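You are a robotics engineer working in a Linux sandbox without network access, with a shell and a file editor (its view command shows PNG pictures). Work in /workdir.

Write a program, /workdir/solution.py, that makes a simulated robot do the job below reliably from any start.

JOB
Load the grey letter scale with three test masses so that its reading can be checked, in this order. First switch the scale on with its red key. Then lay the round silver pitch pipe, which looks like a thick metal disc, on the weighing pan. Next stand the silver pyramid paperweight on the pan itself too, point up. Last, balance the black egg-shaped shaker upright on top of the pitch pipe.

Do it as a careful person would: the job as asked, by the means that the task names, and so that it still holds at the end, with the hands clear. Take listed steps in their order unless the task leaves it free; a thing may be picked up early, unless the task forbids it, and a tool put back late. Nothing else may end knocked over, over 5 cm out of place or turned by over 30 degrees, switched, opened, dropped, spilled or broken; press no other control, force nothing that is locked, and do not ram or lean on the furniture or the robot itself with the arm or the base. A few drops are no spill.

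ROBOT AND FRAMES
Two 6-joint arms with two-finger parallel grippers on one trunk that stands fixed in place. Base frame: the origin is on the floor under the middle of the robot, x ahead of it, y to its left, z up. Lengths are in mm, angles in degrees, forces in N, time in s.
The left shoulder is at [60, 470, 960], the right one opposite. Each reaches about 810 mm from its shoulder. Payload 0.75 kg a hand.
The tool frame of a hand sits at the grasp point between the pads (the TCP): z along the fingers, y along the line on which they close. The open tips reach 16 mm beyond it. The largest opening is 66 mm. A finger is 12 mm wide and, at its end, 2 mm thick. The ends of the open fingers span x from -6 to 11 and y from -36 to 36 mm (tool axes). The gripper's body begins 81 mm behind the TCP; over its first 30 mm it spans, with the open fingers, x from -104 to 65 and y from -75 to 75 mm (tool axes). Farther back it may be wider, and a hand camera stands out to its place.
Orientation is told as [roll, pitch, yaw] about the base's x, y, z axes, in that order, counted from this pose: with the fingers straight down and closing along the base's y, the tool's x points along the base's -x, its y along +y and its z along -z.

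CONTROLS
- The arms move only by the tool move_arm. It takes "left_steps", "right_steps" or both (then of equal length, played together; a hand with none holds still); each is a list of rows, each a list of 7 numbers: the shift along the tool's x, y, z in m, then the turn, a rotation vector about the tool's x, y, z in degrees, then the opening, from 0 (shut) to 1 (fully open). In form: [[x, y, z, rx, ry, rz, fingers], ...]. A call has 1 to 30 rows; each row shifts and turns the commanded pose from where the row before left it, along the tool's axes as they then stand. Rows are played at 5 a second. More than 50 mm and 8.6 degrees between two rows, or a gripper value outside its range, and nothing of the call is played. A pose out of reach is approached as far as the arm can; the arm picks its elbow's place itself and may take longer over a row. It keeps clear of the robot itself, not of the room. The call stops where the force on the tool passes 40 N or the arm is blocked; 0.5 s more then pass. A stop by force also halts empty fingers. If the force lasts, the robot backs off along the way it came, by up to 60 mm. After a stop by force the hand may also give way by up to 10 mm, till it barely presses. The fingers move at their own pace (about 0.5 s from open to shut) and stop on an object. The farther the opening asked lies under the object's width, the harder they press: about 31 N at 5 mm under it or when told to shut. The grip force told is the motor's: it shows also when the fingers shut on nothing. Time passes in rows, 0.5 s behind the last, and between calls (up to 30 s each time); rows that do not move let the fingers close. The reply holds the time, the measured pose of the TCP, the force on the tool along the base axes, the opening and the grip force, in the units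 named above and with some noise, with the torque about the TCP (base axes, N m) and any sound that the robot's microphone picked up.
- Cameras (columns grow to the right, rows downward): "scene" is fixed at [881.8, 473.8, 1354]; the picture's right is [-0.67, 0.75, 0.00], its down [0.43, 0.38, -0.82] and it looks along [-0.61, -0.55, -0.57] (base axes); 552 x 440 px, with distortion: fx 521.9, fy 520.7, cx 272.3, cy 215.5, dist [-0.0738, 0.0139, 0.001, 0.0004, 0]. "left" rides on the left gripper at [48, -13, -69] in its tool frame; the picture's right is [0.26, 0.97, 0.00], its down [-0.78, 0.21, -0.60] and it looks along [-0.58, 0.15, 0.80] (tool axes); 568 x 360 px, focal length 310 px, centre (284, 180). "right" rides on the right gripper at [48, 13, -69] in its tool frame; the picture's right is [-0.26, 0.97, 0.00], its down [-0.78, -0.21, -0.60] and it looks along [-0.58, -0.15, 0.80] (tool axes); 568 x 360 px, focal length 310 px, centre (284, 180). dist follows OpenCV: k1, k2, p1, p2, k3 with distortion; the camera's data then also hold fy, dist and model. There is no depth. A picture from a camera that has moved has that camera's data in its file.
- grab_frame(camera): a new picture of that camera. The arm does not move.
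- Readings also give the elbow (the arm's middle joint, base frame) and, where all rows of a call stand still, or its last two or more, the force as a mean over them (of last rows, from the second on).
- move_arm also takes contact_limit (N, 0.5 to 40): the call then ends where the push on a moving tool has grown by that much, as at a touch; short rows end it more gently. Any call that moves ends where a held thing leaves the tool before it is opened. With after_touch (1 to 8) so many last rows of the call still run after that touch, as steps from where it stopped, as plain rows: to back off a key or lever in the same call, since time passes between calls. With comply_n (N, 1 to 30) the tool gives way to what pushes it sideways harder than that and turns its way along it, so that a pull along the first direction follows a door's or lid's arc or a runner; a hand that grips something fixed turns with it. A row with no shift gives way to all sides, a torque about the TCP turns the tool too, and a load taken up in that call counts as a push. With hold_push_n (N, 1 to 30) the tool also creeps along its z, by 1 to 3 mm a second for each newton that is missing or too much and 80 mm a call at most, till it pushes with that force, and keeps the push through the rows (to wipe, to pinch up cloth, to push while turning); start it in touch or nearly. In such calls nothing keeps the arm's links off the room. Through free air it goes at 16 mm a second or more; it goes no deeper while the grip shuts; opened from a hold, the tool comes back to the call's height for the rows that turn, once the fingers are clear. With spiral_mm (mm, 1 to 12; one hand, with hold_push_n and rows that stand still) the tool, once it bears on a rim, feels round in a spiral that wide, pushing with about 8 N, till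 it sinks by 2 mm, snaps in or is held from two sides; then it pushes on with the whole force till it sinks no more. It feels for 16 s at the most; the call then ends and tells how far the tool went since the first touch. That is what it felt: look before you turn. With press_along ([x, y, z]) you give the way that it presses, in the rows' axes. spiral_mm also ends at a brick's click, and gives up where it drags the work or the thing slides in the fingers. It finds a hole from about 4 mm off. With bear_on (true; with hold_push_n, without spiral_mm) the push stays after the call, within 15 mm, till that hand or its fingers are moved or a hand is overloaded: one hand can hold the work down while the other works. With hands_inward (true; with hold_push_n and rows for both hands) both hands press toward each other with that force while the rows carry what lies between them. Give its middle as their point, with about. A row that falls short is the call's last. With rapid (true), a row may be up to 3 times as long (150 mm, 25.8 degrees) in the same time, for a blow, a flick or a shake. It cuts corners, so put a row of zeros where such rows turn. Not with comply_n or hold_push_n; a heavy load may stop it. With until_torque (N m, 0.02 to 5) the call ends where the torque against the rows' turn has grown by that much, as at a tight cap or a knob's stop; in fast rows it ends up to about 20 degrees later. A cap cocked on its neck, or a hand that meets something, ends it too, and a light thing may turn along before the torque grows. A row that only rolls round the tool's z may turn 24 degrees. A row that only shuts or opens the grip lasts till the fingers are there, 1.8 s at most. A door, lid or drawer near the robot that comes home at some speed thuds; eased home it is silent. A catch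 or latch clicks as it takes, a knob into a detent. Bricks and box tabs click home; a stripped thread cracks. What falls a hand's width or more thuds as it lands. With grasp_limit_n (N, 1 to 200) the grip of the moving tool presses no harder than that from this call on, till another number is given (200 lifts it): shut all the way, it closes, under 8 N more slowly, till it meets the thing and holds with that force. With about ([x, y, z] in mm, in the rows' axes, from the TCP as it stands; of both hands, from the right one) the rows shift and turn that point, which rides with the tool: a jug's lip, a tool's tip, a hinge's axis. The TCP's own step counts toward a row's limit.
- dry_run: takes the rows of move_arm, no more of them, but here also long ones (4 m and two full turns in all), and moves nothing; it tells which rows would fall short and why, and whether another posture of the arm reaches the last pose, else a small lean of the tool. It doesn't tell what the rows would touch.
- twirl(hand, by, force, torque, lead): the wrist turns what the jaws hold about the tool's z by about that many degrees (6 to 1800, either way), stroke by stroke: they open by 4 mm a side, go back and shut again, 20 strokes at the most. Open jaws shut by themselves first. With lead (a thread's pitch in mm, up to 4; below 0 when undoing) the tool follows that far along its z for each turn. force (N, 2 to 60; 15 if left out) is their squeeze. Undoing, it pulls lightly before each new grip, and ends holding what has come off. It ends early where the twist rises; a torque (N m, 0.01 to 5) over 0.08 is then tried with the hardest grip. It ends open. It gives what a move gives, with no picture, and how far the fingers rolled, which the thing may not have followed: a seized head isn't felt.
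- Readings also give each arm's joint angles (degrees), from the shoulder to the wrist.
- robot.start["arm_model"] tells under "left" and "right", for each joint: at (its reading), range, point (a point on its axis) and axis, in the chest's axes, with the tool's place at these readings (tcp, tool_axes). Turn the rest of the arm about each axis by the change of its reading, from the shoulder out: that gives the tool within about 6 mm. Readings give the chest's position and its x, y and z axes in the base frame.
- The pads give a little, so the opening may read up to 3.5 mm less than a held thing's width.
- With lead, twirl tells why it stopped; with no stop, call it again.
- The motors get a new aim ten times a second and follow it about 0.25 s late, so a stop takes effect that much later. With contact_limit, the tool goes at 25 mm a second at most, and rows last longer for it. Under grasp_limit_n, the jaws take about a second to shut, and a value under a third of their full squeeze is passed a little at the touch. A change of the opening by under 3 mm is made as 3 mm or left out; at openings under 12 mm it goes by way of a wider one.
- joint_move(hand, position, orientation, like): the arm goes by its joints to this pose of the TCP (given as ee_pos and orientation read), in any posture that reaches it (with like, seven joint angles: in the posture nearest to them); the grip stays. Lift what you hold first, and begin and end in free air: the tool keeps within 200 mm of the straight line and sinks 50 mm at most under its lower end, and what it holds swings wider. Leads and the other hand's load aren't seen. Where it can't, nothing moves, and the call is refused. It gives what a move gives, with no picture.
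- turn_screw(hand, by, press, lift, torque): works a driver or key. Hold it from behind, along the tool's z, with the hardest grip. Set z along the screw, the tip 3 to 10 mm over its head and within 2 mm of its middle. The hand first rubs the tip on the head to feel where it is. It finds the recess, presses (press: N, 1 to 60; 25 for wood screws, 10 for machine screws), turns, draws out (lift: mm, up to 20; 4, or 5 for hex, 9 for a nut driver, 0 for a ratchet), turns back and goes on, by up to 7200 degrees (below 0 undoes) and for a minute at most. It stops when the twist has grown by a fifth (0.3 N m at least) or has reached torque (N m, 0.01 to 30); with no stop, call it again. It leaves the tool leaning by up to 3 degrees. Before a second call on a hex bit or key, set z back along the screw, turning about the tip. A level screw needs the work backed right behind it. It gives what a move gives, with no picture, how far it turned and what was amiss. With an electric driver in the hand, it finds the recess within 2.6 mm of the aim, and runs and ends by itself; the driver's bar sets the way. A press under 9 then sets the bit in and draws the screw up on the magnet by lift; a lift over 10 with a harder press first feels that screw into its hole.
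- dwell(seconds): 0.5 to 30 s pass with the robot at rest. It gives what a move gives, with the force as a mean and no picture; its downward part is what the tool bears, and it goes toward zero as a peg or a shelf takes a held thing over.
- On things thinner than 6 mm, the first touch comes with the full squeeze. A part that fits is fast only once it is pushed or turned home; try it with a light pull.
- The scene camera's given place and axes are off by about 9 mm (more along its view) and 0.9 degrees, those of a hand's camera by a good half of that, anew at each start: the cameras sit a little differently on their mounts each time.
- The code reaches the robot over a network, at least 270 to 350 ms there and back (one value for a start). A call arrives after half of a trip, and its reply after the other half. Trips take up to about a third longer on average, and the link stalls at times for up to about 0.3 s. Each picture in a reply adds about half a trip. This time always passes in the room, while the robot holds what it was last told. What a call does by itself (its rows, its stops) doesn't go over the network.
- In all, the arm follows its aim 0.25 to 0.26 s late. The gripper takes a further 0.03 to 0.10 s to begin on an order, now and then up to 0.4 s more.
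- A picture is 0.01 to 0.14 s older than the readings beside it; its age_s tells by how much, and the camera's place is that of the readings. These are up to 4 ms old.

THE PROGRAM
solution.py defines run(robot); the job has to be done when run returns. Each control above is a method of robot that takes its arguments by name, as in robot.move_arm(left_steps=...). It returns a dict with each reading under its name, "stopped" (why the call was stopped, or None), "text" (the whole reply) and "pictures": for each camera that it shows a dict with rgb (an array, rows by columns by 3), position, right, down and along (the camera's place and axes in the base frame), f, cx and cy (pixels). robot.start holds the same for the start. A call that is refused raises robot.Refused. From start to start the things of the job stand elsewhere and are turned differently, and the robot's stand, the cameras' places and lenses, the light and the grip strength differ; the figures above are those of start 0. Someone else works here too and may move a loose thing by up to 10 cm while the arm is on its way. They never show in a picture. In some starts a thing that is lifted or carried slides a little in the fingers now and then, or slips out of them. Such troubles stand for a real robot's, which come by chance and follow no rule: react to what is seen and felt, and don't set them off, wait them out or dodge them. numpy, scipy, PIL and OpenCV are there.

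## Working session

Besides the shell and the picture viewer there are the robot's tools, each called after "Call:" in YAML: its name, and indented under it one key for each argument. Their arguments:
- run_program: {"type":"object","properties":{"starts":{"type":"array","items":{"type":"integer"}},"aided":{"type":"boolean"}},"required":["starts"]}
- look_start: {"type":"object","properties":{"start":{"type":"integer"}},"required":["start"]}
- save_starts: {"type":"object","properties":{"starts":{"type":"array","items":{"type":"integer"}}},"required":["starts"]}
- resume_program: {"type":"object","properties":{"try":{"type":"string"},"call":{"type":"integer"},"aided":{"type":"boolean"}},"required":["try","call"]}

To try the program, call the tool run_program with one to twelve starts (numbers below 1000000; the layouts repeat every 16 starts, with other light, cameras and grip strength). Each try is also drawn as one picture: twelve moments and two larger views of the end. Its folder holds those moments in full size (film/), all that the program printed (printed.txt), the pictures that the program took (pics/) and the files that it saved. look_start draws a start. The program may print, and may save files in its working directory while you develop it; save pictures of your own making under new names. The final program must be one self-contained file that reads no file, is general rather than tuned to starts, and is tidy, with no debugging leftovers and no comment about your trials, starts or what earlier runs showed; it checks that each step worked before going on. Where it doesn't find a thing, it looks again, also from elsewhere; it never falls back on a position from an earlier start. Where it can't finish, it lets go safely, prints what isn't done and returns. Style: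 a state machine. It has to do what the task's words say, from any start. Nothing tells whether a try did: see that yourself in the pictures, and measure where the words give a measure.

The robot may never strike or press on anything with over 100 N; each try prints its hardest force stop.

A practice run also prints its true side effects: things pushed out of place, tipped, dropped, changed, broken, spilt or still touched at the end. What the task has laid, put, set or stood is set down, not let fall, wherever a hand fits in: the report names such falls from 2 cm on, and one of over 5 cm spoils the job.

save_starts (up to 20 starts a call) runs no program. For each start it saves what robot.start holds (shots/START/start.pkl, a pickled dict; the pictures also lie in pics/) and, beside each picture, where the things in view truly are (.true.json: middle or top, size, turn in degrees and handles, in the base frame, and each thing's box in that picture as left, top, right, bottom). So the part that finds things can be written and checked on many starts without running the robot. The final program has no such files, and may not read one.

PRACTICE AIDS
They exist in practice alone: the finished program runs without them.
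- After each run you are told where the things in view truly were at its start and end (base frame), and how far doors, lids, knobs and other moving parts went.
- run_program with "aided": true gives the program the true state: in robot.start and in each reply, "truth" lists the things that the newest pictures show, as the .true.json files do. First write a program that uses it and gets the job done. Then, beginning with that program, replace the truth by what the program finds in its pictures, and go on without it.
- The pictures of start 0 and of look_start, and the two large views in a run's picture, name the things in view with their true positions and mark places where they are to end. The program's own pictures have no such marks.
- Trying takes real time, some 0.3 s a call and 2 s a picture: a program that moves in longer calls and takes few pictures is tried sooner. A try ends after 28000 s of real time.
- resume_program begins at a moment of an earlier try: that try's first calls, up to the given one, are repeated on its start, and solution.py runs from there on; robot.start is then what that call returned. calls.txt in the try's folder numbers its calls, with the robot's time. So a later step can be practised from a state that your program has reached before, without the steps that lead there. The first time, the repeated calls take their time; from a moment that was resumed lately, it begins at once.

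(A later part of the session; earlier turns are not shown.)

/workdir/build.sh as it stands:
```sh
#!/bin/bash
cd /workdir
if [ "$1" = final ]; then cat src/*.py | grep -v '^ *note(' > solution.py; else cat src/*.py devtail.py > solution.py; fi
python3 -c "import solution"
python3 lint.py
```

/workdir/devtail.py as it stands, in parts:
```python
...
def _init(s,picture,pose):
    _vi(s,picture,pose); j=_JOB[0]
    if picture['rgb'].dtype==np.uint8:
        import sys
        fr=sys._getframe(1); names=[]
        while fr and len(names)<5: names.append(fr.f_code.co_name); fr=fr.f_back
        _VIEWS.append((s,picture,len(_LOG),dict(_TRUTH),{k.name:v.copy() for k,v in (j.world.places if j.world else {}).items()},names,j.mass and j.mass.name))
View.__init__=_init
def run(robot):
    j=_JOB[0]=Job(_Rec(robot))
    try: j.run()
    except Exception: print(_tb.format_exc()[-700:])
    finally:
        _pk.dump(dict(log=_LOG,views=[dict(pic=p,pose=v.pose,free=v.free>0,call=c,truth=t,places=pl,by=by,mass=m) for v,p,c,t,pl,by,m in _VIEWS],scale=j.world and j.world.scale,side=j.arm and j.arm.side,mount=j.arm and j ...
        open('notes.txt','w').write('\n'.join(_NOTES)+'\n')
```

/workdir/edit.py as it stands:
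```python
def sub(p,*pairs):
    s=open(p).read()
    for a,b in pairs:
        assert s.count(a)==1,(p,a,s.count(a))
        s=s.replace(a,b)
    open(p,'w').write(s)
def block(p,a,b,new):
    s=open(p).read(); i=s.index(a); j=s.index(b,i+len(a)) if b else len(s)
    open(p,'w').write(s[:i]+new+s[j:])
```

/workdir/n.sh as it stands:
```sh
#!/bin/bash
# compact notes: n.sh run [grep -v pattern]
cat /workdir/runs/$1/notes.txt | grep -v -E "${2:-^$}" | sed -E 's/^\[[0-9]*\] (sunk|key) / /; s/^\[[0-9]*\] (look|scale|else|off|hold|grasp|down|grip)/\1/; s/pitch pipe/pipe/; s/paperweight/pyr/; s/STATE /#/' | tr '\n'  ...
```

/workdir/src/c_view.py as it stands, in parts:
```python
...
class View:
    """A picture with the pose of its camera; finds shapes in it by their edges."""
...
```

Call:
run_program:
  starts: [5,6,10,23,33,12]
  aided: true

```text
start 5: the program ran to its end; ended at 233 s after 142 calls; force stops 0; side effects: none; picture: runs/014_start5/film.png
truly, at the start (base frame, mm): letter scale power key middle [399.0, 153.0, 833.0], slid to -0.0 (shut 0.0, open 3.0); pitch pipe middle [318.0, 87.0, 817.0], turned 60.0 degrees; letter scale weighing pan top [493.0, 113.0, 842.0], turned -133.0 degrees; pyramid paperweight middle [547.0, 245.0, 845.0], turned -125.0 degrees; tall hand shaker middle [472.0, 322.0, 843.0], turned -134.0 degrees; letter scale tare key middle [380.0, 132.0, 833.0], slid to -0.0 (shut 0.0, open 3.0); letter scale pan middle [493.0, 113.0, 840.0], slid to -0.0 (shut -1.0, open 6.0); letter scale middle [474.0, 130.0, 820.0], turned -133.0 degrees; internet router pairing key middle [625.0, -26.0, 843.0], slid to -0.0 (shut 0.0, open 3.0); letter scale cord middle [603.0, -135.0, 826.0]; internet router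 power switch middle [649.0, -49.0, 846.0], turned to 24.0 degrees (shut 0.0, open 24.0); certificate middle [631.0, 339.0, 810.0], its own corners [[607.0, 466.0, 809.0], [504.0, 359.0, 810.0], [656.0, 213.0, 810.0], [758.0, 320.0, 810.0]], 100% lying open; internet router right aerial middle [693.0, -111.0, 891.0], turned to 0.0 degrees (shut 0.0, open 80.0); internet router middle [705.0, -5.0, 825.0], turned -133.0 degrees; letter scale plug middle [686.0, -236.0, 939.0], turned -133.0 degrees; paper shredder feed lid middle [358.0, -297.0, 696.0], turned to -0.0 degrees (shut 0.0, open 95.0)
truly, at the end (base frame, mm): letter scale power key middle [400.0, 152.0, 833.0], slid to -0.0 (shut 0.0, open 3.0); pitch pipe middle [448.0, 97.0, 849.0], turned 120.0 degrees; letter scale weighing pan top [493.0, 113.0, 841.0], turned -133.0 degrees; pyramid paperweight middle [504.0, 157.0, 877.0], turned -176.0 degrees; tall hand shaker middle [447.0, 97.0, 891.0], turned -155.0 degrees; letter scale tare key middle [380.0, 132.0, 833.0], slid to -0.0 (shut 0.0, open 3.0); work room light switch middle [557.0, -388.0, 1170.0], turned to 24.0 degrees (shut 0.0, open 24.0); paper shredder plug middle [453.0, -483.0, 869.0], turned -133.0 degrees; letter scale middle [475.0, 130.0, 820.0], turned -133.0 degrees; paper shredder start key middle [205.0, -235.0, 691.0], slid to -0.0 (shut 0.0, open 3.0); letter scale pan middle [493.0, 113.0, 839.0], slid to 0.8 (shut -1.0, open 6.0); paper shredder feed lid middle [358.0, -297.0, 696.0], turned to -0.0 degrees (shut 0.0, open 95.0)
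truly, parts that move: letter scale power key slides from 0 (shut) to 3 (open) mm: -0 at the start, -0 to 1.9 on the way, -0 at the end; letter scale tare key slides from 0 (shut) to 3 (open) mm: -0 at the start, -0 to -0 on the way, -0 at the end; letter scale pan slides from -1 (shut) to 6 (open) mm: -0 at the start, -0 to 3.6 on the way, 0.8 at the end; internet router pairing key slides from 0 (shut) to 3 (open) mm: -0 at the start, -0 to -0 on the way, -0 at the end; internet router power switch turns from 0 (shut) to 24 (open) degrees: 24 at the start, 24 to 24 on the way, 24 at the end; internet router right aerial turns from 0 (shut) to 80 (open) degrees: 0 at the start, 0 to 0 on the way, 0 at the end; paper shredder feed lid turns from 0 (shut) to 95 (open) degrees: -0 at the start, -0 to -0 on the way, -0 at the end; work room light switch turns from 0 (shut) to 24 (open) degrees: 24 at the start, 24 to 24 on the way, 24 at the end
The scale is on and loaded.

start 6: the simulator could not run this start; take another

start 10: the program ran to its end; ended at 229 s after 146 calls; force stops 0; side effects: none; picture: runs/014_start10/film.png
truly, at the start (base frame, mm): letter scale power key middle [464.0, 117.0, 832.0], slid to -0.0 (shut 0.0, open 3.0); pitch pipe middle [416.0, 3.0, 816.0], turned 59.0 degrees; letter scale weighing pan top [555.0, 73.0, 841.0], turned -136.0 degrees; pyramid paperweight middle [664.0, 166.0, 844.0], turned 117.0 degrees; tall hand shaker middle [579.0, 256.0, 842.0], turned -13.0 degrees; letter scale tare key middle [444.0, 97.0, 832.0], slid to -0.0 (shut 0.0, open 3.0); letter scale middle [538.0, 91.0, 819.0], turned -136.0 degrees; letter scale pan middle [555.0, 73.0, 839.0], slid to -0.0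 (shut -1.0, open 6.0); certificate middle [702.0, 295.0, 808.0], its own corners [[683.0, 422.0, 808.0], [576.0, 319.0, 808.0], [722.0, 168.0, 809.0], [829.0, 270.0, 808.0]], 100% lying open; paper shredder start key middle [255.0, -263.0, 690.0], slid to -0.0 (shut 0.0, open 3.0); paper shredder power switch middle [204.0, -311.0, 693.0], turned to -0.0 degrees (shut 0.0, open 24.0)
truly, at the end (base frame, mm): letter scale power key middle [464.0, 117.0, 832.0], slid to -0.0 (shut 0.0, open 3.0); pitch pipe middle [511.0, 59.0, 848.0], turned 29.0 degrees; letter scale weighing pan top [555.0, 73.0, 840.0], turned -136.0 degrees; pyramid paperweight middle [569.0, 120.0, 876.0], turned 87.0 degrees; tall hand shaker middle [516.0, 59.0, 890.0], turned -34.0 degrees; letter scale tare key middle [444.0, 97.0, 832.0], slid to -0.0 (shut 0.0, open 3.0); paper shredder power switch middle [204.0, -311.0, 693.0], turned to -0.0 degrees (shut 0.0, open 24.0); paper shredder start key middle [255.0, -263.0, 690.0], slid to -0.0 (shut 0.0, open 3.0)
truly, parts that move: letter scale power key slides from 0 (shut) to 3 (open) mm: -0 at the start, -0 to 2.5 on the way, -0 at the end; letter scale tare key slides from 0 (shut) to 3 (open) mm: -0 at the start, -0 to -0 on the way, -0 at the end; letter scale pan slides from -1 (shut) to 6 (open) mm: -0 at the start, -0 to 3.9 on the way, 0.8 at the end; paper shredder start key slides from 0 (shut) to 3 (open) mm: -0 at the start, -0 to -0 on the way, -0 at the end; paper shredder power switch turns from 0 (shut) to 24 (open) degrees: -0 at the start, -0 to -0 on the way, -0 at the end; internet router pairing key slides from 0 (shut) to 3 (open) mm: -0 at the start, -0 to -0 on the way, -0 at the end; internet router power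 switch turns from 0 (shut) to 24 (open) degrees: 24 at the start, 24 to 24 on the way, 24 at the end; internet router right aerial turns from 0 (shut) to 80 (open) degrees: 0 at the start, 0 to 0 on the way, 0 at the end
The scale is on and loaded.

start 23: the program ran to its end; ended at 227 s after 144 calls; force stops 0; side effects: none; picture: runs/014_start23/film.png
truly, at the start (base frame, mm): letter scale power key middle [383.0, -213.0, 830.0], slid to -0.0 (shut 0.0, open 3.0); pitch pipe middle [278.0, -223.0, 814.0], turned -19.0 degrees; letter scale weighing pan top [416.0, -308.0, 839.0], turned 179.0 degrees; pyramid paperweight middle [558.0, -408.0, 842.0], turned -56.0 degrees; tall hand shaker middle [549.0, -138.0, 840.0], turned 89.0 degrees; letter scale pan middle [416.0, -308.0, 837.0], slid to -0.0 (shut -1.0, open 6.0); letter scale tare key middle [355.0, -212.0, 830.0], slid to -0.0 (shut 0.0, open 3.0); internet router pairing key middle [401.0, -500.0, 840.0], slid to -0.0 (shut 0.0, open 3.0); letter scale middle [416.0, -283.0, 817.0], turned 179.0 degrees; internet router power switch middle [400.0, -533.0, 843.0], turned to 24.0 degrees (shut 0.0, open 24.0); letter scale cord middle [305.0, -557.0, 822.0]; internet router right aerial middle [383.0, -607.0, 888.0], turned to 0.0 degrees (shut 0.0, open 80.0); internet router middle [470.0, -545.0, 822.0], turned 179.0 degrees; internet router left aerial middle [553.0, -611.0, 888.0], turned to 0.0 degrees (shut 0.0, open 80.0)
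truly, at the end (base frame, mm): letter scale power key middle [383.0, -212.0, 830.0], slid to -0.0 (shut 0.0, open 3.0); pitch pipe middle [375.0, -284.0, 846.0], turned -19.0 degrees; letter scale weighing pan top [416.0, -308.0, 838.0], turned 179.0 degrees; pyramid paperweight middle [458.0, -329.0, 874.0], turned -55.0 degrees; tall hand shaker middle [376.0, -284.0, 888.0], turned 89.0 degrees; letter scale pan middle [416.0, -308.0, 836.0], slid to 0.8 (shut -1.0, open 6.0); letter scale tare key middle [355.0, -212.0, 830.0], slid to -0.0 (shut 0.0, open 3.0); letter scale middle [416.0, -283.0, 817.0], turned 179.0 degrees; internet router pairing key middle [401.0, -500.0, 840.0], slid to -0.0 (shut 0.0, open 3.0); internet router power switch middle [400.0, -533.0, 843.0], turned to 24.0 degrees (shut 0.0, open 24.0); letter scale cord middle [305.0, -556.0, 822.0]; internet router right aerial middle [383.0, -607.0, 888.0], turned to 0.0 degrees (shut 0.0, open 80.0); internet router middle [470.0, -545.0, 822.0], turned 179.0 degrees
truly, parts that move: letter scale power key slides from 0 (shut) to 3 (open) mm: -0 at the start, -0 to 2.6 on the way, -0 at the end; letter scale pan slides from -1 (shut) to 6 (open) mm: -0 at the start, -0 to 3.3 on the way, 0.8 at the end; letter scale tare key slides from 0 (shut) to 3 (open) mm: -0 at the start, -0 to -0 on the way, -0 at the end; internet router pairing key slides from 0 (shut) to 3 (open) mm: -0 at the start, -0 to -0 on the way, -0 at the end; internet router power switch turns from 0 (shut) to 24 (open) degrees: 24 at the start, 24 to 24 on the way, 24 at the end; internet router right aerial turns from 0 (shut) to 80 (open) degrees: 0 at the start, 0 to 0 on the way, 0 at the end; internet router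 left aerial turns from 0 (shut) to 80 (open) degrees: 0 at the start, 0 to 0 on the way, 0 at the end; counter right top drawer slides from 0 (shut) to 360 (open) mm: 0 at the start, 0 to 0 on the way, 0 at the end
The scale is on and loaded.

start 33: the program ran to its end; ended at 389 s after 214 calls; force stops 0; side effects: none; picture: runs/014_start33/film.png
truly, at the start (base frame, mm): letter scale power key middle [391.0, 128.0, 820.0], slid to -0.0 (shut 0.0, open 3.0); pitch pipe middle [375.0, -19.0, 804.0], turned 35.0 degrees; letter scale weighing pan top [482.0, 85.0, 829.0], turned -135.0 degrees; pyramid paperweight middle [666.0, 147.0, 832.0], turned -142.0 degrees; tall hand shaker middle [433.0, 300.0, 831.0], turned -85.0 degrees; letter scale tare key middle [371.0, 108.0, 820.0], slid to -0.0 (shut 0.0, open 3.0); letter scale pan middle [482.0, 85.0, 827.0], slid to -0.0 (shut -1.0, open 6.0); letter scale middle [465.0, 103.0, 807.0], turned -135.0 degrees; internet router pairing key middle [611.0, -58.0, 830.0], slid to -0.0 (shut 0.0, open 3.0); letter scale cord middle [586.0, -166.0, 813.0]; internet router power switch middle [635.0, -81.0, 833.0], turned to 24.0 degrees (shut 0.0, open 24.0); internet router right aerial middle [676.0, -144.0, 878.0], turned to 0.0 degrees (shut 0.0, open 80.0); internet router middle [691.0, -39.0, 812.0], turned -135.0 degrees; letter scale plug middle [666.0, -268.0, 926.0], turned -135.0 degrees; paper shredder start key middle [185.0, -254.0, 678.0], slid to -0.0 (shut 0.0, open 3.0); paper shredder feed lid middle [336.0, -320.0, 683.0], turned to -0.0 degrees (shut 0.0, open 95.0)
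truly, at the end (base frame, mm): letter scale power key middle [391.0, 128.0, 820.0], slid to -0.0 (shut 0.0, open 3.0); pitch pipe middle [437.0, 71.0, 837.0], turned 48.0 degrees; letter scale weighing pan top [482.0, 85.0, 829.0], turned -135.0 degrees; pyramid paperweight middle [512.0, 118.0, 865.0], turned 155.0 degrees; tall hand shaker middle [439.0, 70.0, 879.0], turned -105.0 degrees; letter scale tare key middle [371.0, 108.0, 820.0], slid to -0.0 (shut 0.0, open 3.0); paper shredder plug middle [425.0, -508.0, 856.0], turned -135.0 degrees; letter scale middle [465.0, 103.0, 807.0], turned -135.0 degrees; letter scale pan middle [482.0, 85.0, 827.0], slid to 0.8 (shut -1.0, open 6.0); paper shredder start key middle [185.0, -254.0, 678.0], slid to -0.0 (shut 0.0, open 3.0)
truly, parts that move: letter scale power key slides from 0 (shut) to 3 (open) mm: -0 at the start, -0 to 2.4 on the way, -0 at the end; letter scale tare key slides from 0 (shut) to 3 (open) mm: -0 at the start, -0 to -0 on the way, -0 at the end; letter scale pan slides from -1 (shut) to 6 (open) mm: -0 at the start, -0 to 2.9 on the way, 0.8 at the end; internet router pairing key slides from 0 (shut) to 3 (open) mm: -0 at the start, -0 to -0 on the way, -0 at the end; internet router power switch turns from 0 (shut) to 24 (open) degrees: 24 at the start, 24 to 24 on the way, 24 at the end; internet router right aerial turns from 0 (shut) to 80 (open) degrees: 0 at the start, 0 to 0 on the way, 0 at the end; paper shredder start key slides from 0 (shut) to 3 (open) mm: -0 at the start, -0 to -0 on the way, -0 at the end; paper shredder feed lid turns from 0 (shut) to 95 (open) degrees: -0 at the start, -0 to -0 on the way, -0 at the end
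Setback: the load slipped
Setback: the load slipped
Setback: the load slipped
The scale is on and loaded.

start 12: the simulator could not run this start; take another
```

```bash
cd /workdir; ls runs | grep 014; ls -la runs/014_start6 runs/014_start12 runs/014_start33 2>&1 | head -30; df -h /workdir | tail -1; du -sh runs; ./n.sh 014_start33 "TEXT|look|sunk|key|hold|off|scale"
```

```text
014_start10
014_start12
014_start23
014_start33
014_start5
014_start6
runs/014_start12:
total 96
drwxr-xr-x  4 agent agent  4096 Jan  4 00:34 .
drwxr-xr-x 31 agent agent  4096 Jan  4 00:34 ..
drwxr-xr-x  2 agent agent 12288 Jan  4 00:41 .link
drwxr-xr-x  2 agent agent  4096 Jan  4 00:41 pics
-rw-r--r--  1 agent agent     0 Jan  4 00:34 printed.txt
-rw-r--r--  1 agent agent 72388 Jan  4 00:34 solution.py

runs/014_start33:
total 66596
drwxr-xr-x  4 agent agent     4096 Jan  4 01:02 .
drwxr-xr-x 31 agent agent     4096 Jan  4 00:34 ..
-rw-r--r--  1 agent agent     4486 Jan  1  1970 calls.txt
drwxr-xr-x  2 agent agent     4096 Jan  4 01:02 film
-rw-r--r--  1 agent agent  1281233 Jan  1  1970 film.png
-rw-r--r--  1 agent agent 66798063 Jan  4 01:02 log.pkl
-rw-r--r--  1 agent agent     5559 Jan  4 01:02 notes.txt
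drwxr-xr-x  2 agent agent     4096 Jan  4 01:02 pics
-rw-r--r--  1 agent agent      106 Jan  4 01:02 printed.txt
-rw-r--r--  1 agent agent    72388 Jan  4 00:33 solution.py

runs/014_start6:
total 96
drwxr-xr-x  4 agent agent  4096 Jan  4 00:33 .
drwxr-xr-x 31 agent agent  4096 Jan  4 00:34 ..
drwxr-xr-x  2 agent agent 12288 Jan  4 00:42 .link
drwxr-xr-x  2 agent agent  4096 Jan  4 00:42 pics
-rw-r--r--  1 agent agent     0 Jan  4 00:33 printed.txt
-rw-r--r--  1 agent agent 72388 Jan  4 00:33 solution.py
/dev/vda        252G  2.8G   79G   4% /
1.3G	runs
[1] #make_room;[6] #calibrate;[16] calib [0. 0.3 0.1 -2.9 1. -1.7 -0.1 0.1 0.2] 0.12 [0.6 2.3 -8. ];[16] #survey;[18] pipe 0.97 [378.1 -11.3 795.1];[18] shaker 0.96 [432.1 305.7 795.3];[18] pyr 0.85 [671.3 158.7 795.1];[18] #choose;[18] #switch_on;[20] display 0.97 0.02;[26] pressed [-0. 0. -1.8];[31] display 0.97 1.19;[31] #choose;[31] #approach;grasp pipe [10 -82 6];grasp pipe [10 -82 6];[34] #take;down [-1.8 0.2 -1.7];grip 58.70 0.94 [-1.7 -0.4 0.4];[42] #carry;[43] STOP stopped in row 5 (left hand): the held thing left the tool; the commanded pose is now the ;[43] PRINT Setback: the load slipped;[43] #recover;[43] BIG SLIDE 0.00 15.57;[50] #choose;[50] #approach;grasp pipe [8 -57 6];grasp pipe [7 -57 6];[54] #take;down [0.6 -2.2 -1.5];grip 58.90 0.94 [-1. -0.5 0.1];[65] #carry;[66] STOP stopped in row 5 (left hand): the held thing left the tool; the commanded pose is now the ;[66] PRINT Setback: the load slipped;[66] #recover;[66] BIG SLIDE 0.00 15.14;[74] #choose;[74] #approach;grasp pipe [6 -57 3];grasp pipe [6 -57 3];[79] #take;down [-0.8 -0.3 -0.9];grip 58.50 0.94 [-1.7 -1.3 0.7];[87] #carry;[96] #set_down;[102] placed [-0.8 -0.8 -0.4];[106] #choose;[106] #approach;grasp pyr [42 -37 36];grasp pyr [42 -37 36];[109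] #take;down [-1. -0.7 -0.9];grip 53.60 0.93 [-1.2 -0.3 1.1];[120] #carry;[121] STOP stopped in row 6 (left hand): the held thing left the tool; the commanded pose is now the ;[121] PRINT Setback: the load slipped;[121] #recover;[121] BIG SLIDE 20.20 46.28;[129] #choose;[129] #approach;grasp pyr [39 -27 33];grasp pyr [39 -27 33];[134] #take;down [-0.3 1.5 -1. ];grip 53.80 0.87 [0.1 2.1 1. ];[145] #carry;[158] #set_down;[164] placed [0.8 0.6 0.1];[168] #choose;[170] #approach;grasp shaker [9 -24 0];grasp shaker [9 -24 0];[173] #take;down [0.3 -0.1 -1.9];grip 51.10 0.89 [-0.1 0.4 0.6];[181] #carry;[197] #set_down;[204] placed [1.5 -1. -1.1];[208] #choose;[208] #final_check;[210] display 0.96 1.02;[214] #finish;
```

```bash
cd /workdir && free -m; dmesg 2>/dev/null | tail -5; cat /sys/fs/cgroup/memory.max /sys/fs/cgroup/memory.events 2>/dev/null; ls runs/014_start6/pics | tail -3; ls runs/014_start12/pics | tail -3; for r in 5 10 23 33; do stat -c '%y' runs/014_start$r/notes.txt; done
```

```text
               total        used        free      shared  buff/cache   available
Mem:            3984         357        3497          13         351        3627
Swap:              0           0           0
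159_left.png
161_left.json
161_left.png
153_right.png
155_right.json
155_right.png
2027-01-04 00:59:14.480099052 +0000
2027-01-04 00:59:05.318843679 +0000
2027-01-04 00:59:27.634386970 +0000
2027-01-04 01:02:25.775703457 +0000
```

```bash
cd /workdir && ls -l --time-style=+%H:%M:%S runs/014_start5/pics/*.png | awk '{print $6}' | awk 'NR%12==1' | tr '\n' ' '; echo; ls runs/014_start5/pics/*.png | wc -l; cat > tmp/e2.py <<'E'
from edit import *
sub('devtail.py',
("_VIEWS.append((s,picture,","_VIEWS.append((s.__dict__,picture,"),
("View.__init__=_init\n","""View.__init__=_init
def _del(s): s.image=s._softened=None; s.free=s.free>0
View.__del__=_del
"""),
("pose=v.pose,free=v.free>0","pose=v['pose'],free=v['free']>0"))
E
python3 - < tmp/e2.py; ./build.sh; head -20 runs/014_start5/calls.txt; ls runs/014_start5/pics | head -12
```

```text
00:00:00 00:00:00 00:00:00 00:00:00 00:00:00 
57
name trouble 1097
unused set()
long [] lines 1495
1 1.0 s joint_move
2 3.0 s move_arm
3 4.3 s joint_move
4 8.4 s move_arm
5 8.8 s grab_frame
6 12.2 s move_arm
7 12.5 s grab_frame
8 15.3 s move_arm
9 15.7 s grab_frame
10 19.1 s move_arm
11 19.5 s grab_frame
12 21.8 s move_arm
13 22.1 s grab_frame
14 25.3 s move_arm
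15 25.8 s grab_frame
16 29.8 s move_arm
17 30.2 s grab_frame
18 45.6 s move_arm
19 45.9 s grab_frame
20 48.7 s move_arm
000_left.json
000_left.png
000_right.json
000_right.png
000_scene.json
000_scene.png
006_scene.json
006_scene.png
008_left.json
008_left.png
011_left.json
011_left.png
```

Call:
run_program:
  starts: [6,12,16,18,19,20,22,24]
  aided: true

```text
start 6: the program ran to its end; ended at 275 s after 159 calls; force stops 0; side effects: none; picture: runs/015_start6/film.png
truly, at the start (base frame, mm): letter scale power key middle [470.0, 47.0, 824.0], slid to -0.0 (shut 0.0, open 3.0); pitch pipe middle [318.0, 20.0, 808.0], turned -138.0 degrees; letter scale weighing pan top [560.0, 1.0, 833.0], turned -137.0 degrees; pyramid paperweight middle [655.0, 94.0, 836.0], turned -133.0 degrees; tall hand shaker middle [492.0, 180.0, 834.0], turned -106.0 degrees; letter scale tare key middle [450.0, 28.0, 824.0], slid to -0.0 (shut 0.0, open 3.0); letter scale pan middle [560.0, 1.0, 831.0], slid to -0.0 (shut -1.0, open 6.0); letter scale middle [543.0, 19.0, 811.0], turned -137.0 degrees
truly, at the end (base frame, mm): letter scale power key middle [470.0, 47.0, 824.0], slid to -0.0 (shut 0.0, open 3.0); pitch pipe middle [516.0, -15.0, 840.0], turned -128.0 degrees; letter scale weighing pan top [560.0, 1.0, 832.0], turned -137.0 degrees; pyramid paperweight middle [575.0, 45.0, 868.0], turned -143.0 degrees; tall hand shaker middle [519.0, -17.0, 882.0], turned -115.0 degrees; paper shredder start key middle [252.0, -328.0, 682.0], slid to -0.0 (shut 0.0, open 3.0); paper shredder power switch middle [201.0, -376.0, 685.0], turned to -0.0 degrees (shut 0.0, open 24.0)
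truly, parts that move: letter scale power key slides from 0 (shut) to 3 (open) mm: -0 at the start, -0 to 2.3 on the way, -0 at the end; letter scale tare key slides from 0 (shut) to 3 (open) mm: -0 at the start, -0 to -0 on the way, -0 at the end; letter scale pan slides from -1 (shut) to 6 (open) mm: -0 at the start, -0 to 1.7 on the way, 0.8 at the end; paper shredder start key slides from 0 (shut) to 3 (open) mm: -0 at the start, -0 to -0 on the way, -0 at the end; paper shredder power switch turns from 0 (shut) to 24 (open) degrees: -0 at the start, -0 to -0 on the way, -0 at the end; internet router pairing key slides from 0 (shut) to 3 (open) mm: -0 at the start, -0 to -0 on the way, -0 at the end; internet router power switch turns from 0 (shut) to 24 (open) degrees: 24 at the start, 24 to 24 on the way, 24 at the end; counter right top drawer slides from 0 (shut) to 360 (open) mm: 0 at the start, 0 to 0 on the way, 0 at the end
The scale is on and loaded.

start 12: the program ran to its end; ended at 241 s after 150 calls; force stops 0; side effects: none; picture: runs/015_start12/film.png
truly, at the start (base frame, mm): letter scale power key middle [390.0, -244.0, 831.0], slid to -0.0 (shut 0.0, open 3.0); pitch pipe middle [290.0, -212.0, 815.0], turned 1.0 degrees; letter scale weighing pan top [414.0, -342.0, 840.0], turned 174.0 degrees; pyramid paperweight middle [546.0, -440.0, 843.0], turned -157.0 degrees; tall hand shaker middle [558.0, -172.0, 841.0], turned -173.0 degrees; letter scale tare key middle [362.0, -241.0, 831.0], slid to -0.0 (shut 0.0, open 3.0); letter scale pan middle [414.0, -342.0, 838.0], slid to -0.0 (shut -1.0, open 6.0); letter scale middle [417.0, -317.0, 818.0], turned 174.0 degrees; internet router pairing key middle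 [383.0, -532.0, 841.0], slid to -0.0 (shut 0.0, open 3.0); internet router power switch middle [379.0, -565.0, 844.0], turned to 24.0 degrees (shut 0.0, open 24.0); letter scale cord middle [283.0, -580.0, 823.0]; internet router right aerial middle [356.0, -637.0, 889.0], turned to 0.0 degrees (shut 0.0, open 80.0); letter scale plug middle [253.0, -706.0, 937.0], turned 174.0 degrees; internet router middle [448.0, -582.0, 823.0], turned 174.0 degrees
truly, at the end (base frame, mm): letter scale power key middle [390.0, -243.0, 831.0], slid to -0.0 (shut 0.0, open 3.0); pitch pipe middle [373.0, -316.0, 847.0], turned -28.0 degrees; letter scale weighing pan top [414.0, -342.0, 839.0], turned 174.0 degrees; pyramid paperweight middle [452.0, -368.0, 875.0], turned -157.0 degrees; tall hand shaker middle [374.0, -316.0, 889.0], turned -173.0 degrees; letter scale pan middle [414.0, -342.0, 837.0], slid to 0.8 (shut -1.0, open 6.0); letter scale tare key middle [362.0, -240.0, 831.0], slid to -0.0 (shut 0.0, open 3.0); letter scale middle [417.0, -317.0, 818.0], turned 174.0 degrees; internet router pairing key middle [383.0, -532.0, 841.0], slid to -0.0 (shut 0.0, open 3.0); internet router power switch middle [379.0, -565.0, 844.0], turned to 24.0 degrees (shut 0.0, open 24.0); letter scale cord middle [283.0, -579.0, 823.0]; internet router right aerial middle [356.0, -637.0, 889.0], turned to 0.0 degrees (shut 0.0, open 80.0); letter scale plug middle [253.0, -706.0, 937.0], turned 174.0 degrees; internet router middle [448.0, -582.0, 823.0], turned 174.0 degrees
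truly, parts that move: letter scale power key slides from 0 (shut) to 3 (open) mm: -0 at the start, -0 to 1.8 on the way, -0 at the end; letter scale tare key slides from 0 (shut) to 3 (open) mm: -0 at the start, -0 to -0 on the way, -0 at the end; letter scale pan slides from -1 (shut) to 6 (open) mm: -0 at the start, -0 to 3.6 on the way, 0.8 at the end; internet router pairing key slides from 0 (shut) to 3 (open) mm: -0 at the start, -0 to -0 on the way, -0 at the end; internet router power switch turns from 0 (shut) to 24 (open) degrees: 24 at the start, 24 to 24 on the way, 24 at the end; internet router right aerial turns from 0 (shut) to 80 (open) degrees: 0 at the start, 0 to 0 on the way, 0 at the end; internet router left aerial turns from 0 (shut) to 80 (open) degrees: 0 at the start, 0 to 0 on the way, 0 at the end; counter right top drawer slides from 0 (shut) to 360 (open) mm: 0 at the start, 0 to 0 on the way, 0 at the end
Setback: the pitch pipe is not where it was
The scale is on and loaded.

start 16: the program ran to its end; ended at 235 s after 141 calls; force stops 0; side effects: none; picture: runs/015_start16/film.png
truly, at the start (base frame, mm): letter scale power key middle [452.0, 77.0, 818.0], slid to -0.0 (shut 0.0, open 3.0); pitch pipe middle [378.0, -20.0, 802.0], turned 40.0 degrees; letter scale weighing pan top [542.0, 30.0, 827.0], turned -138.0 degrees; pyramid paperweight middle [653.0, 121.0, 830.0], turned -161.0 degrees; tall hand shaker middle [509.0, 249.0, 828.0], turned -66.0 degrees; letter scale tare key middle [431.0, 58.0, 818.0], slid to -0.0 (shut 0.0, open 3.0); letter scale middle [525.0, 49.0, 805.0], turned -138.0 degrees; letter scale pan middle [542.0, 30.0, 825.0], slid to -0.0 (shut -1.0, open 6.0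); certificate middle [698.0, 245.0, 794.0], its own corners [[684.0, 373.0, 794.0], [573.0, 274.0, 794.0], [712.0, 117.0, 795.0], [823.0, 215.0, 794.0]], 100% lying open; paper shredder start key middle [227.0, -293.0, 676.0], slid to -0.0 (shut 0.0, open 3.0)
truly, at the end (base frame, mm): letter scale power key middle [452.0, 77.0, 818.0], slid to -0.0 (shut 0.0, open 3.0); pitch pipe middle [497.0, 18.0, 834.0], turned 51.0 degrees; letter scale weighing pan top [542.0, 30.0, 826.0], turned -138.0 degrees; pyramid paperweight middle [557.0, 77.0, 862.0], turned -172.0 degrees; tall hand shaker middle [500.0, 17.0, 876.0], turned -85.0 degrees; letter scale tare key middle [431.0, 58.0, 818.0], slid to -0.0 (shut 0.0, open 3.0); paper shredder start key middle [227.0, -293.0, 676.0], slid to -0.0 (shut 0.0, open 3.0); paper shredder power switch middle [175.0, -340.0, 679.0], turned to -0.0 degrees (shut 0.0, open 24.0)
truly, parts that move: letter scale power key slides from 0 (shut) to 3 (open) mm: -0 at the start, -0 to 2.5 on the way, -0 at the end; letter scale tare key slides from 0 (shut) to 3 (open) mm: -0 at the start, -0 to -0 on the way, -0 at the end; letter scale pan slides from -1 (shut) to 6 (open) mm: -0 at the start, -0 to 2.9 on the way, 0.8 at the end; paper shredder start key slides from 0 (shut) to 3 (open) mm: -0 at the start, -0 to -0 on the way, -0 at the end; paper shredder power switch turns from 0 (shut) to 24 (open) degrees: -0 at the start, -0 to -0 on the way, -0 at the end; internet router pairing key slides from 0 (shut) to 3 (open) mm: -0 at the start, -0 to -0 on the way, -0 at the end; internet router power switch turns from 0 (shut) to 24 (open) degrees: 24 at the start, 24 to 24 on the way, 24 at the end; counter right top drawer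 slides from 0 (shut) to 360 (open) mm: 0 at the start, 0 to 0 on the way, 0 at the end
The scale is on and loaded.

start 18: the program ran to its end; ended at 244 s after 155 calls; force stops 0; side effects: none; picture: runs/015_start18/film.png
truly, at the start (base frame, mm): letter scale power key middle [400.0, 130.0, 818.0], slid to -0.0 (shut 0.0, open 3.0); pitch pipe middle [350.0, 20.0, 802.0], turned 36.0 degrees; letter scale weighing pan top [496.0, 97.0, 827.0], turned -129.0 degrees; pyramid paperweight middle [584.0, 194.0, 830.0], turned -48.0 degrees; tall hand shaker middle [395.0, 268.0, 828.0], turned 170.0 degrees; letter scale tare key middle [382.0, 108.0, 818.0], slid to -0.0 (shut 0.0, open 3.0); letter scale pan middle [496.0, 97.0, 825.0], slid to -0.0 (shut -1.0, open 6.0); letter scale middle [476.0, 113.0, 805.0], turned -129.0 degrees; internet router pairing key middle [638.0, -32.0, 828.0], slid to -0.0 (shut 0.0, open 3.0); letter scale cord middle [625.0, -142.0, 810.0]; internet router power switch middle [664.0, -53.0, 831.0], turned to 24.0 degrees (shut 0.0, open 24.0); certificate middle [617.0, 334.0, 794.0], its own corners [[583.0, 458.0, 794.0], [489.0, 344.0, 794.0], [651.0, 210.0, 795.0], [745.0, 324.0, 794.0]], 100% lying open; internet router right aerial middle [712.0, -111.0, 876.0], turned to 0.0 degrees (shut 0.0, open 80.0); internet router middle [716.0, -5.0, 810.0], turned -129.0 degrees; paper shredder start key middle [235.0, -271.0, 676.0], slid to -0.0 (shut 0.0, open 3.0); paper shredder feed lid middle [392.0, -321.0, 680.0], turned to -0.0 degrees (shut 0.0, open 95.0)
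truly, at the end (base frame, mm): letter scale power key middle [400.0, 130.0, 818.0], slid to -0.0 (shut 0.0, open 3.0); pitch pipe middle [454.0, 76.0, 834.0], turned -11.0 degrees; letter scale weighing pan top [496.0, 97.0, 826.0], turned -129.0 degrees; pyramid paperweight middle [506.0, 146.0, 862.0], turned -11.0 degrees; tall hand shaker middle [454.0, 76.0, 876.0], turned 160.0 degrees; letter scale tare key middle [382.0, 108.0, 818.0], slid to -0.0 (shut 0.0, open 3.0); paper shredder power switch middle [191.0, -325.0, 679.0], turned to -0.0 degrees (shut 0.0, open 24.0); paper shredder start key middle [235.0, -271.0, 676.0], slid to -0.0 (shut 0.0, open 3.0); letter scale middle [476.0, 113.0, 805.0], turned -129.0 degrees; letter scale pan middle [496.0, 97.0, 824.0], slid to 0.8 (shut -1.0, open 6.0)
truly, parts that move: letter scale power key slides from 0 (shut) to 3 (open) mm: -0 at the start, -0 to 2.3 on the way, -0 at the end; letter scale tare key slides from 0 (shut) to 3 (open) mm: -0 at the start, -0 to -0 on the way, -0 at the end; letter scale pan slides from -1 (shut) to 6 (open) mm: -0 at the start, -0 to 2.7 on the way, 0.8 at the end; internet router pairing key slides from 0 (shut) to 3 (open) mm: -0 at the start, -0 to -0 on the way, -0 at the end; internet router power switch turns from 0 (shut) to 24 (open) degrees: 24 at the start, 24 to 24 on the way, 24 at the end; internet router right aerial turns from 0 (shut) to 80 (open) degrees: 0 at the start, 0 to 0 on the way, 0 at the end; paper shredder start key slides from 0 (shut) to 3 (open) mm: -0 at the start, -0 to -0 on the way, -0 at the end; paper shredder feed lid turns from 0 (shut) to 95 (open) degrees: -0 at the start, -0 to -0 on the way, -0 at the end
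Setback: the pitch pipe is not where it was
The scale is on and loaded.

start 19: the program ran to its end; ended at 258 s after 154 calls; force stops 0; side effects: none; picture: runs/015_start19/film.png
truly, at the start (base frame, mm): letter scale power key middle [398.0, -362.0, 818.0], slid to -0.0 (shut 0.0, open 3.0); pitch pipe middle [291.0, -332.0, 802.0], turned -2.0 degrees; letter scale weighing pan top [430.0, -458.0, 827.0], turned 178.0 degrees; pyramid paperweight middle [577.0, -567.0, 830.0], turned 87.0 degrees; tall hand shaker middle [691.0, -276.0, 828.0], turned -2.0 degrees; letter scale tare key middle [370.0, -362.0, 818.0], slid to -0.0 (shut 0.0, open 3.0); letter scale pan middle [430.0, -458.0, 825.0], slid to -0.0 (shut -1.0, open 6.0); letter scale middle [431.0, -433.0, 805.0], turned 178.0 degrees; internet router pairing key middle [415.0, -650.0, 828.0], slid to -0.0 (shut 0.0, open 3.0); internet router power switch middle [414.0, -683.0, 831.0], turned to 24.0 degrees (shut 0.0, open 24.0); letter scale cord middle [319.0, -706.0, 810.0]; internet router right aerial middle [397.0, -757.0, 876.0], turned to 0.0 degrees (shut 0.0, open 80.0)
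truly, at the end (base frame, mm): letter scale power key middle [398.0, -363.0, 818.0], slid to -0.0 (shut 0.0, open 3.0); pitch pipe middle [390.0, -436.0, 834.0], turned -3.0 degrees; letter scale weighing pan top [431.0, -459.0, 826.0], turned 178.0 degrees; pyramid paperweight middle [472.0, -482.0, 862.0], turned 99.0 degrees; tall hand shaker middle [395.0, -436.0, 876.0], turned -12.0 degrees; letter scale tare key middle [370.0, -362.0, 818.0], slid to -0.0 (shut 0.0, open 3.0); letter scale pan middle [431.0, -459.0, 824.0], slid to 0.8 (shut -1.0, open 6.0); letter scale middle [431.0, -434.0, 805.0], turned 178.0 degrees; internet router pairing key middle [415.0, -650.0, 828.0], slid to -0.0 (shut 0.0, open 3.0); internet router power switch middle [414.0, -683.0, 831.0], turned to 24.0 degrees (shut 0.0, open 24.0); letter scale cord middle [319.0, -706.0, 810.0]; internet router right aerial middle [397.0, -757.0, 876.0], turned to 0.0 degrees (shut 0.0, open 80.0); letter scale plug middle [299.0, -835.0, 924.0], turned 178.0 degrees; internet router middle [483.0, -695.0, 810.0], turned 178.0 degrees
truly, parts that move: letter scale power key slides from 0 (shut) to 3 (open) mm: -0 at the start, -0 to 3 on the way, -0 at the end; letter scale tare key slides from 0 (shut) to 3 (open) mm: -0 at the start, -0 to -0 on the way, -0 at the end; letter scale pan slides from -1 (shut) to 6 (open) mm: -0 at the start, -0 to 3.3 on the way, 0.8 at the end; internet router pairing key slides from 0 (shut) to 3 (open) mm: -0 at the start, -0 to -0 on the way, -0 at the end; internet router power switch turns from 0 (shut) to 24 (open) degrees: 24 at the start, 24 to 24 on the way, 24 at the end; internet router right aerial turns from 0 (shut) to 80 (open) degrees: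 0 at the start, 0 to 0 on the way, 0 at the end; internet router left aerial turns from 0 (shut) to 80 (open) degrees: 0 at the start, 0 to 0 on the way, 0 at the end; counter right top drawer slides from 0 (shut) to 360 (open) mm: 0 at the start, 0 to 0 on the way, 0 at the end
Setback: the pitch pipe is not where it was
The scale is on and loaded.

start 20: the program ran to its end; ended at 228 s after 144 calls; force stops 0; side effects: none; picture: runs/015_start20/film.png
truly, at the start (base frame, mm): letter scale power key middle [442.0, -247.0, 822.0], slid to -0.0 (shut 0.0, open 3.0); pitch pipe middle [357.0, -167.0, 806.0], turned 0.0 degrees; letter scale weighing pan top [472.0, -343.0, 831.0], turned 177.0 degrees; pyramid paperweight middle [619.0, -416.0, 834.0], turned -97.0 degrees; tall hand shaker middle [617.0, -289.0, 833.0], turned 44.0 degrees; internet router pairing key middle [451.0, -535.0, 832.0], slid to -0.0 (shut 0.0, open 3.0); letter scale cord middle [354.0, -588.0, 815.0]; letter scale pan middle [472.0, -343.0, 829.0], slid to -0.0 (shut -1.0, open 6.0); internet router power switch middle [450.0, -568.0, 835.0], turned to 24.0 degrees (shut 0.0, open 24.0); internet router right aerial middle [431.0, -641.0, 880.0], turned to 0.0 degrees (shut 0.0, open 80.0); letter scale middle [473.0, -318.0, 809.0], turned 177.0 degrees; letter scale tare key middle [414.0, -245.0, 822.0], slid to -0.0 (shut 0.0, open 3.0); letter scale plug middle [332.0, -717.0, 928.0], turned 177.0 degrees; internet router middle [519.0, -581.0, 814.0], turned 177.0 degrees; internet router left aerial middle [600.0, -650.0, 880.0], turned to 0.0 degrees (shut 0.0, open 80.0); paper shredder feed lid middle [72.0, -506.0, 685.0], turned to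 -0.0 degrees (shut 0.0, open 95.0)
truly, at the end (base frame, mm): letter scale power key middle [442.0, -246.0, 822.0], slid to -0.0 (shut 0.0, open 3.0); pitch pipe middle [429.0, -318.0, 839.0], turned -30.0 degrees; letter scale weighing pan top [472.0, -343.0, 831.0], turned 177.0 degrees; pyramid paperweight middle [510.0, -367.0, 867.0], turned -87.0 degrees; tall hand shaker middle [430.0, -316.0, 881.0], turned 43.0 degrees; letter scale tare key middle [414.0, -245.0, 822.0], slid to -0.0 (shut 0.0, open 3.0); letter scale pan middle [472.0, -343.0, 829.0], slid to 0.8 (shut -1.0, open 6.0); letter scale middle [473.0, -318.0, 809.0], turned 177.0 degrees; internet router pairing key middle [451.0, -535.0, 832.0], slid to -0.0 (shut 0.0, open 3.0); letter scale cord middle [354.0, -588.0, 815.0]; internet router power switch middle [450.0, -568.0, 835.0], turned to 24.0 degrees (shut 0.0, open 24.0); internet router right aerial middle [431.0, -641.0, 880.0], turned to 0.0 degrees (shut 0.0, open 80.0); letter scale plug middle [332.0, -717.0, 928.0], turned 177.0 degrees; internet router middle [519.0, -581.0, 814.0], turned 177.0 degrees
truly, parts that move: letter scale power key slides from 0 (shut) to 3 (open) mm: -0 at the start, -0 to 2.7 on the way, -0 at the end; internet router pairing key slides from 0 (shut) to 3 (open) mm: -0 at the start, -0 to -0 on the way, -0 at the end; letter scale pan slides from -1 (shut) to 6 (open) mm: -0 at the start, -0 to 2.3 on the way, 0.8 at the end; internet router power switch turns from 0 (shut) to 24 (open) degrees: 24 at the start, 24 to 24 on the way, 24 at the end; internet router right aerial turns from 0 (shut) to 80 (open) degrees: 0 at the start, 0 to 0 on the way, 0 at the end; letter scale tare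 key slides from 0 (shut) to 3 (open) mm: -0 at the start, -0 to -0 on the way, -0 at the end; internet router left aerial turns from 0 (shut) to 80 (open) degrees: 0 at the start, 0 to 0 on the way, 0 at the end; paper shredder feed lid turns from 0 (shut) to 95 (open) degrees: -0 at the start, -0 to -0 on the way, -0 at the end
The scale is on and loaded.

start 22: the program ran to its end; ended at 318 s after 208 calls; force stops 0; side effects: none; picture: runs/015_start22/film.png
truly, at the start (base frame, mm): letter scale power key middle [470.0, 47.0, 834.0], slid to -0.0 (shut 0.0, open 3.0); pitch pipe middle [318.0, 20.0, 818.0], turned -138.0 degrees; letter scale weighing pan top [560.0, 1.0, 843.0], turned -137.0 degrees; pyramid paperweight middle [655.0, 94.0, 846.0], turned -133.0 degrees; tall hand shaker middle [492.0, 180.0, 844.0], turned -106.0 degrees; letter scale tare key middle [449.0, 28.0, 834.0], slid to -0.0 (shut 0.0, open 3.0); letter scale middle [543.0, 20.0, 821.0], turned -137.0 degrees; letter scale pan middle [560.0, 1.0, 841.0], slid to -0.0 (shut -1.0, open 6.0); internet router pairing key middle [684.0, -146.0, 844.0], slid to -0.0 (shut 0.0, open 3.0); letter scale cord middle [656.0, -253.0, 826.0]; paper shredder start key middle [252.0, -328.0, 692.0], slid to -0.0 (shut 0.0, open 3.0); internet router power switch middle [707.0, -170.0, 847.0], turned to 24.0 degrees (shut 0.0, open 24.0)
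truly, at the end (base frame, mm): letter scale power key middle [470.0, 47.0, 834.0], slid to -0.0 (shut 0.0, open 3.0); pitch pipe middle [512.0, -11.0, 850.0], turned -146.0 degrees; letter scale weighing pan top [560.0, 1.0, 842.0], turned -137.0 degrees; pyramid paperweight middle [573.0, 45.0, 878.0], turned -90.0 degrees; tall hand shaker middle [519.0, -17.0, 892.0], turned -121.0 degrees; paper shredder start key middle [252.0, -328.0, 692.0], slid to -0.0 (shut 0.0, open 3.0); paper shredder power switch middle [201.0, -376.0, 695.0], turned to -0.0 degrees (shut 0.0, open 24.0); letter scale tare key middle [449.0, 28.0, 834.0], slid to -0.0 (shut 0.0, open 3.0)
truly, parts that move: letter scale power key slides from 0 (shut) to 3 (open) mm: -0 at the start, -0 to 3 on the way, -0 at the end; letter scale tare key slides from 0 (shut) to 3 (open) mm: -0 at the start, -0 to -0 on the way, -0 at the end; letter scale pan slides from -1 (shut) to 6 (open) mm: -0 at the start, -0 to 2 on the way, 0.8 at the end; internet router pairing key slides from 0 (shut) to 3 (open) mm: -0 at the start, -0 to -0 on the way, -0 at the end; paper shredder start key slides from 0 (shut) to 3 (open) mm: -0 at the start, -0 to -0 on the way, -0 at the end; internet router power switch turns from 0 (shut) to 24 (open) degrees: 24 at the start, 24 to 24 on the way, 24 at the end; paper shredder power switch turns from 0 (shut) to 24 (open) degrees: -0 at the start, -0 to -0 on the way, -0 at the end; internet router right aerial turns from 0 (shut) to 80 (open) degrees: 0 at the start, 0 to 0 on the way, 0 at the end
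Setback: the pitch pipe is not to be seen where it was
Setback: the load slipped
Setback: the paperweight was put back for a new grip
The scale is on and loaded.

start 24: the program ran to its end; ended at 236 s after 144 calls; force stops 0; side effects: none; picture: runs/015_start24/film.png
truly, at the start (base frame, mm): letter scale power key middle [409.0, 112.0, 816.0], slid to -0.0 (shut 0.0, open 3.0); pitch pipe middle [396.0, -24.0, 800.0], turned 122.0 degrees; letter scale weighing pan top [502.0, 73.0, 825.0], turned -133.0 degrees; pyramid paperweight middle [623.0, 159.0, 828.0], turned -115.0 degrees; tall hand shaker middle [551.0, 209.0, 826.0], turned 69.0 degrees; letter scale tare key middle [390.0, 91.0, 816.0], slid to -0.0 (shut 0.0, open 3.0); letter scale pan middle [502.0, 73.0, 823.0], slid to -0.0 (shut -1.0, open 6.0); letter scale middle [484.0, 90.0, 803.0], turned -133.0 degrees; internet router pairing key middle [636.0, -65.0, 826.0], slid to -0.0 (shut 0.0, open 3.0); letter scale cord middle [615.0, -174.0, 808.0]; internet router power switch middle [661.0, -88.0, 829.0], turned to 24.0 degrees (shut 0.0, open 24.0); internet router right aerial middle [705.0, -149.0, 874.0], turned to 0.0 degrees (shut 0.0, open 80.0); paper shredder start key middle [218.0, -277.0, 674.0], slid to -0.0 (shut 0.0, open 3.0); paper shredder feed lid middle [372.0, -338.0, 678.0], turned to -0.0 degrees (shut 0.0, open 95.0); internet router middle [715.0, -43.0, 808.0], turned -133.0 degrees; paper shredder power switch middle [170.0, -328.0, 677.0], turned to -0.0 degrees (shut 0.0, open 24.0)
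truly, at the end (base frame, mm): letter scale power key middle [408.0, 112.0, 816.0], slid to -0.0 (shut 0.0, open 3.0); pitch pipe middle [459.0, 56.0, 832.0], turned 173.0 degrees; letter scale weighing pan top [502.0, 73.0, 824.0], turned -133.0 degrees; pyramid paperweight middle [513.0, 120.0, 860.0], turned -175.0 degrees; tall hand shaker middle [459.0, 56.0, 874.0], turned -2.0 degrees; letter scale tare key middle [389.0, 91.0, 816.0], slid to -0.0 (shut 0.0, open 3.0); paper shredder start key middle [218.0, -277.0, 674.0], slid to -0.0 (shut 0.0, open 3.0); paper shredder power switch middle [170.0, -328.0, 677.0], turned to -0.0 degrees (shut 0.0, open 24.0)
truly, parts that move: letter scale power key slides from 0 (shut) to 3 (open) mm: -0 at the start, -0 to 2.7 on the way, -0 at the end; letter scale tare key slides from 0 (shut) to 3 (open) mm: -0 at the start, -0 to -0 on the way, -0 at the end; letter scale pan slides from -1 (shut) to 6 (open) mm: -0 at the start, -0 to 2 on the way, 0.8 at the end; internet router pairing key slides from 0 (shut) to 3 (open) mm: -0 at the start, -0 to -0 on the way, -0 at the end; internet router power switch turns from 0 (shut) to 24 (open) degrees: 24 at the start, 24 to 24 on the way, 24 at the end; internet router right aerial turns from 0 (shut) to 80 (open) degrees: 0 at the start, 0 to 0 on the way, 0 at the end; paper shredder start key slides from 0 (shut) to 3 (open) mm: -0 at the start, -0 to -0 on the way, -0 at the end; paper shredder feed lid turns from 0 (shut) to 95 (open) degrees: -0 at the start, -0 to -0 on the way, -0 at the end
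The scale is on and loaded.
```

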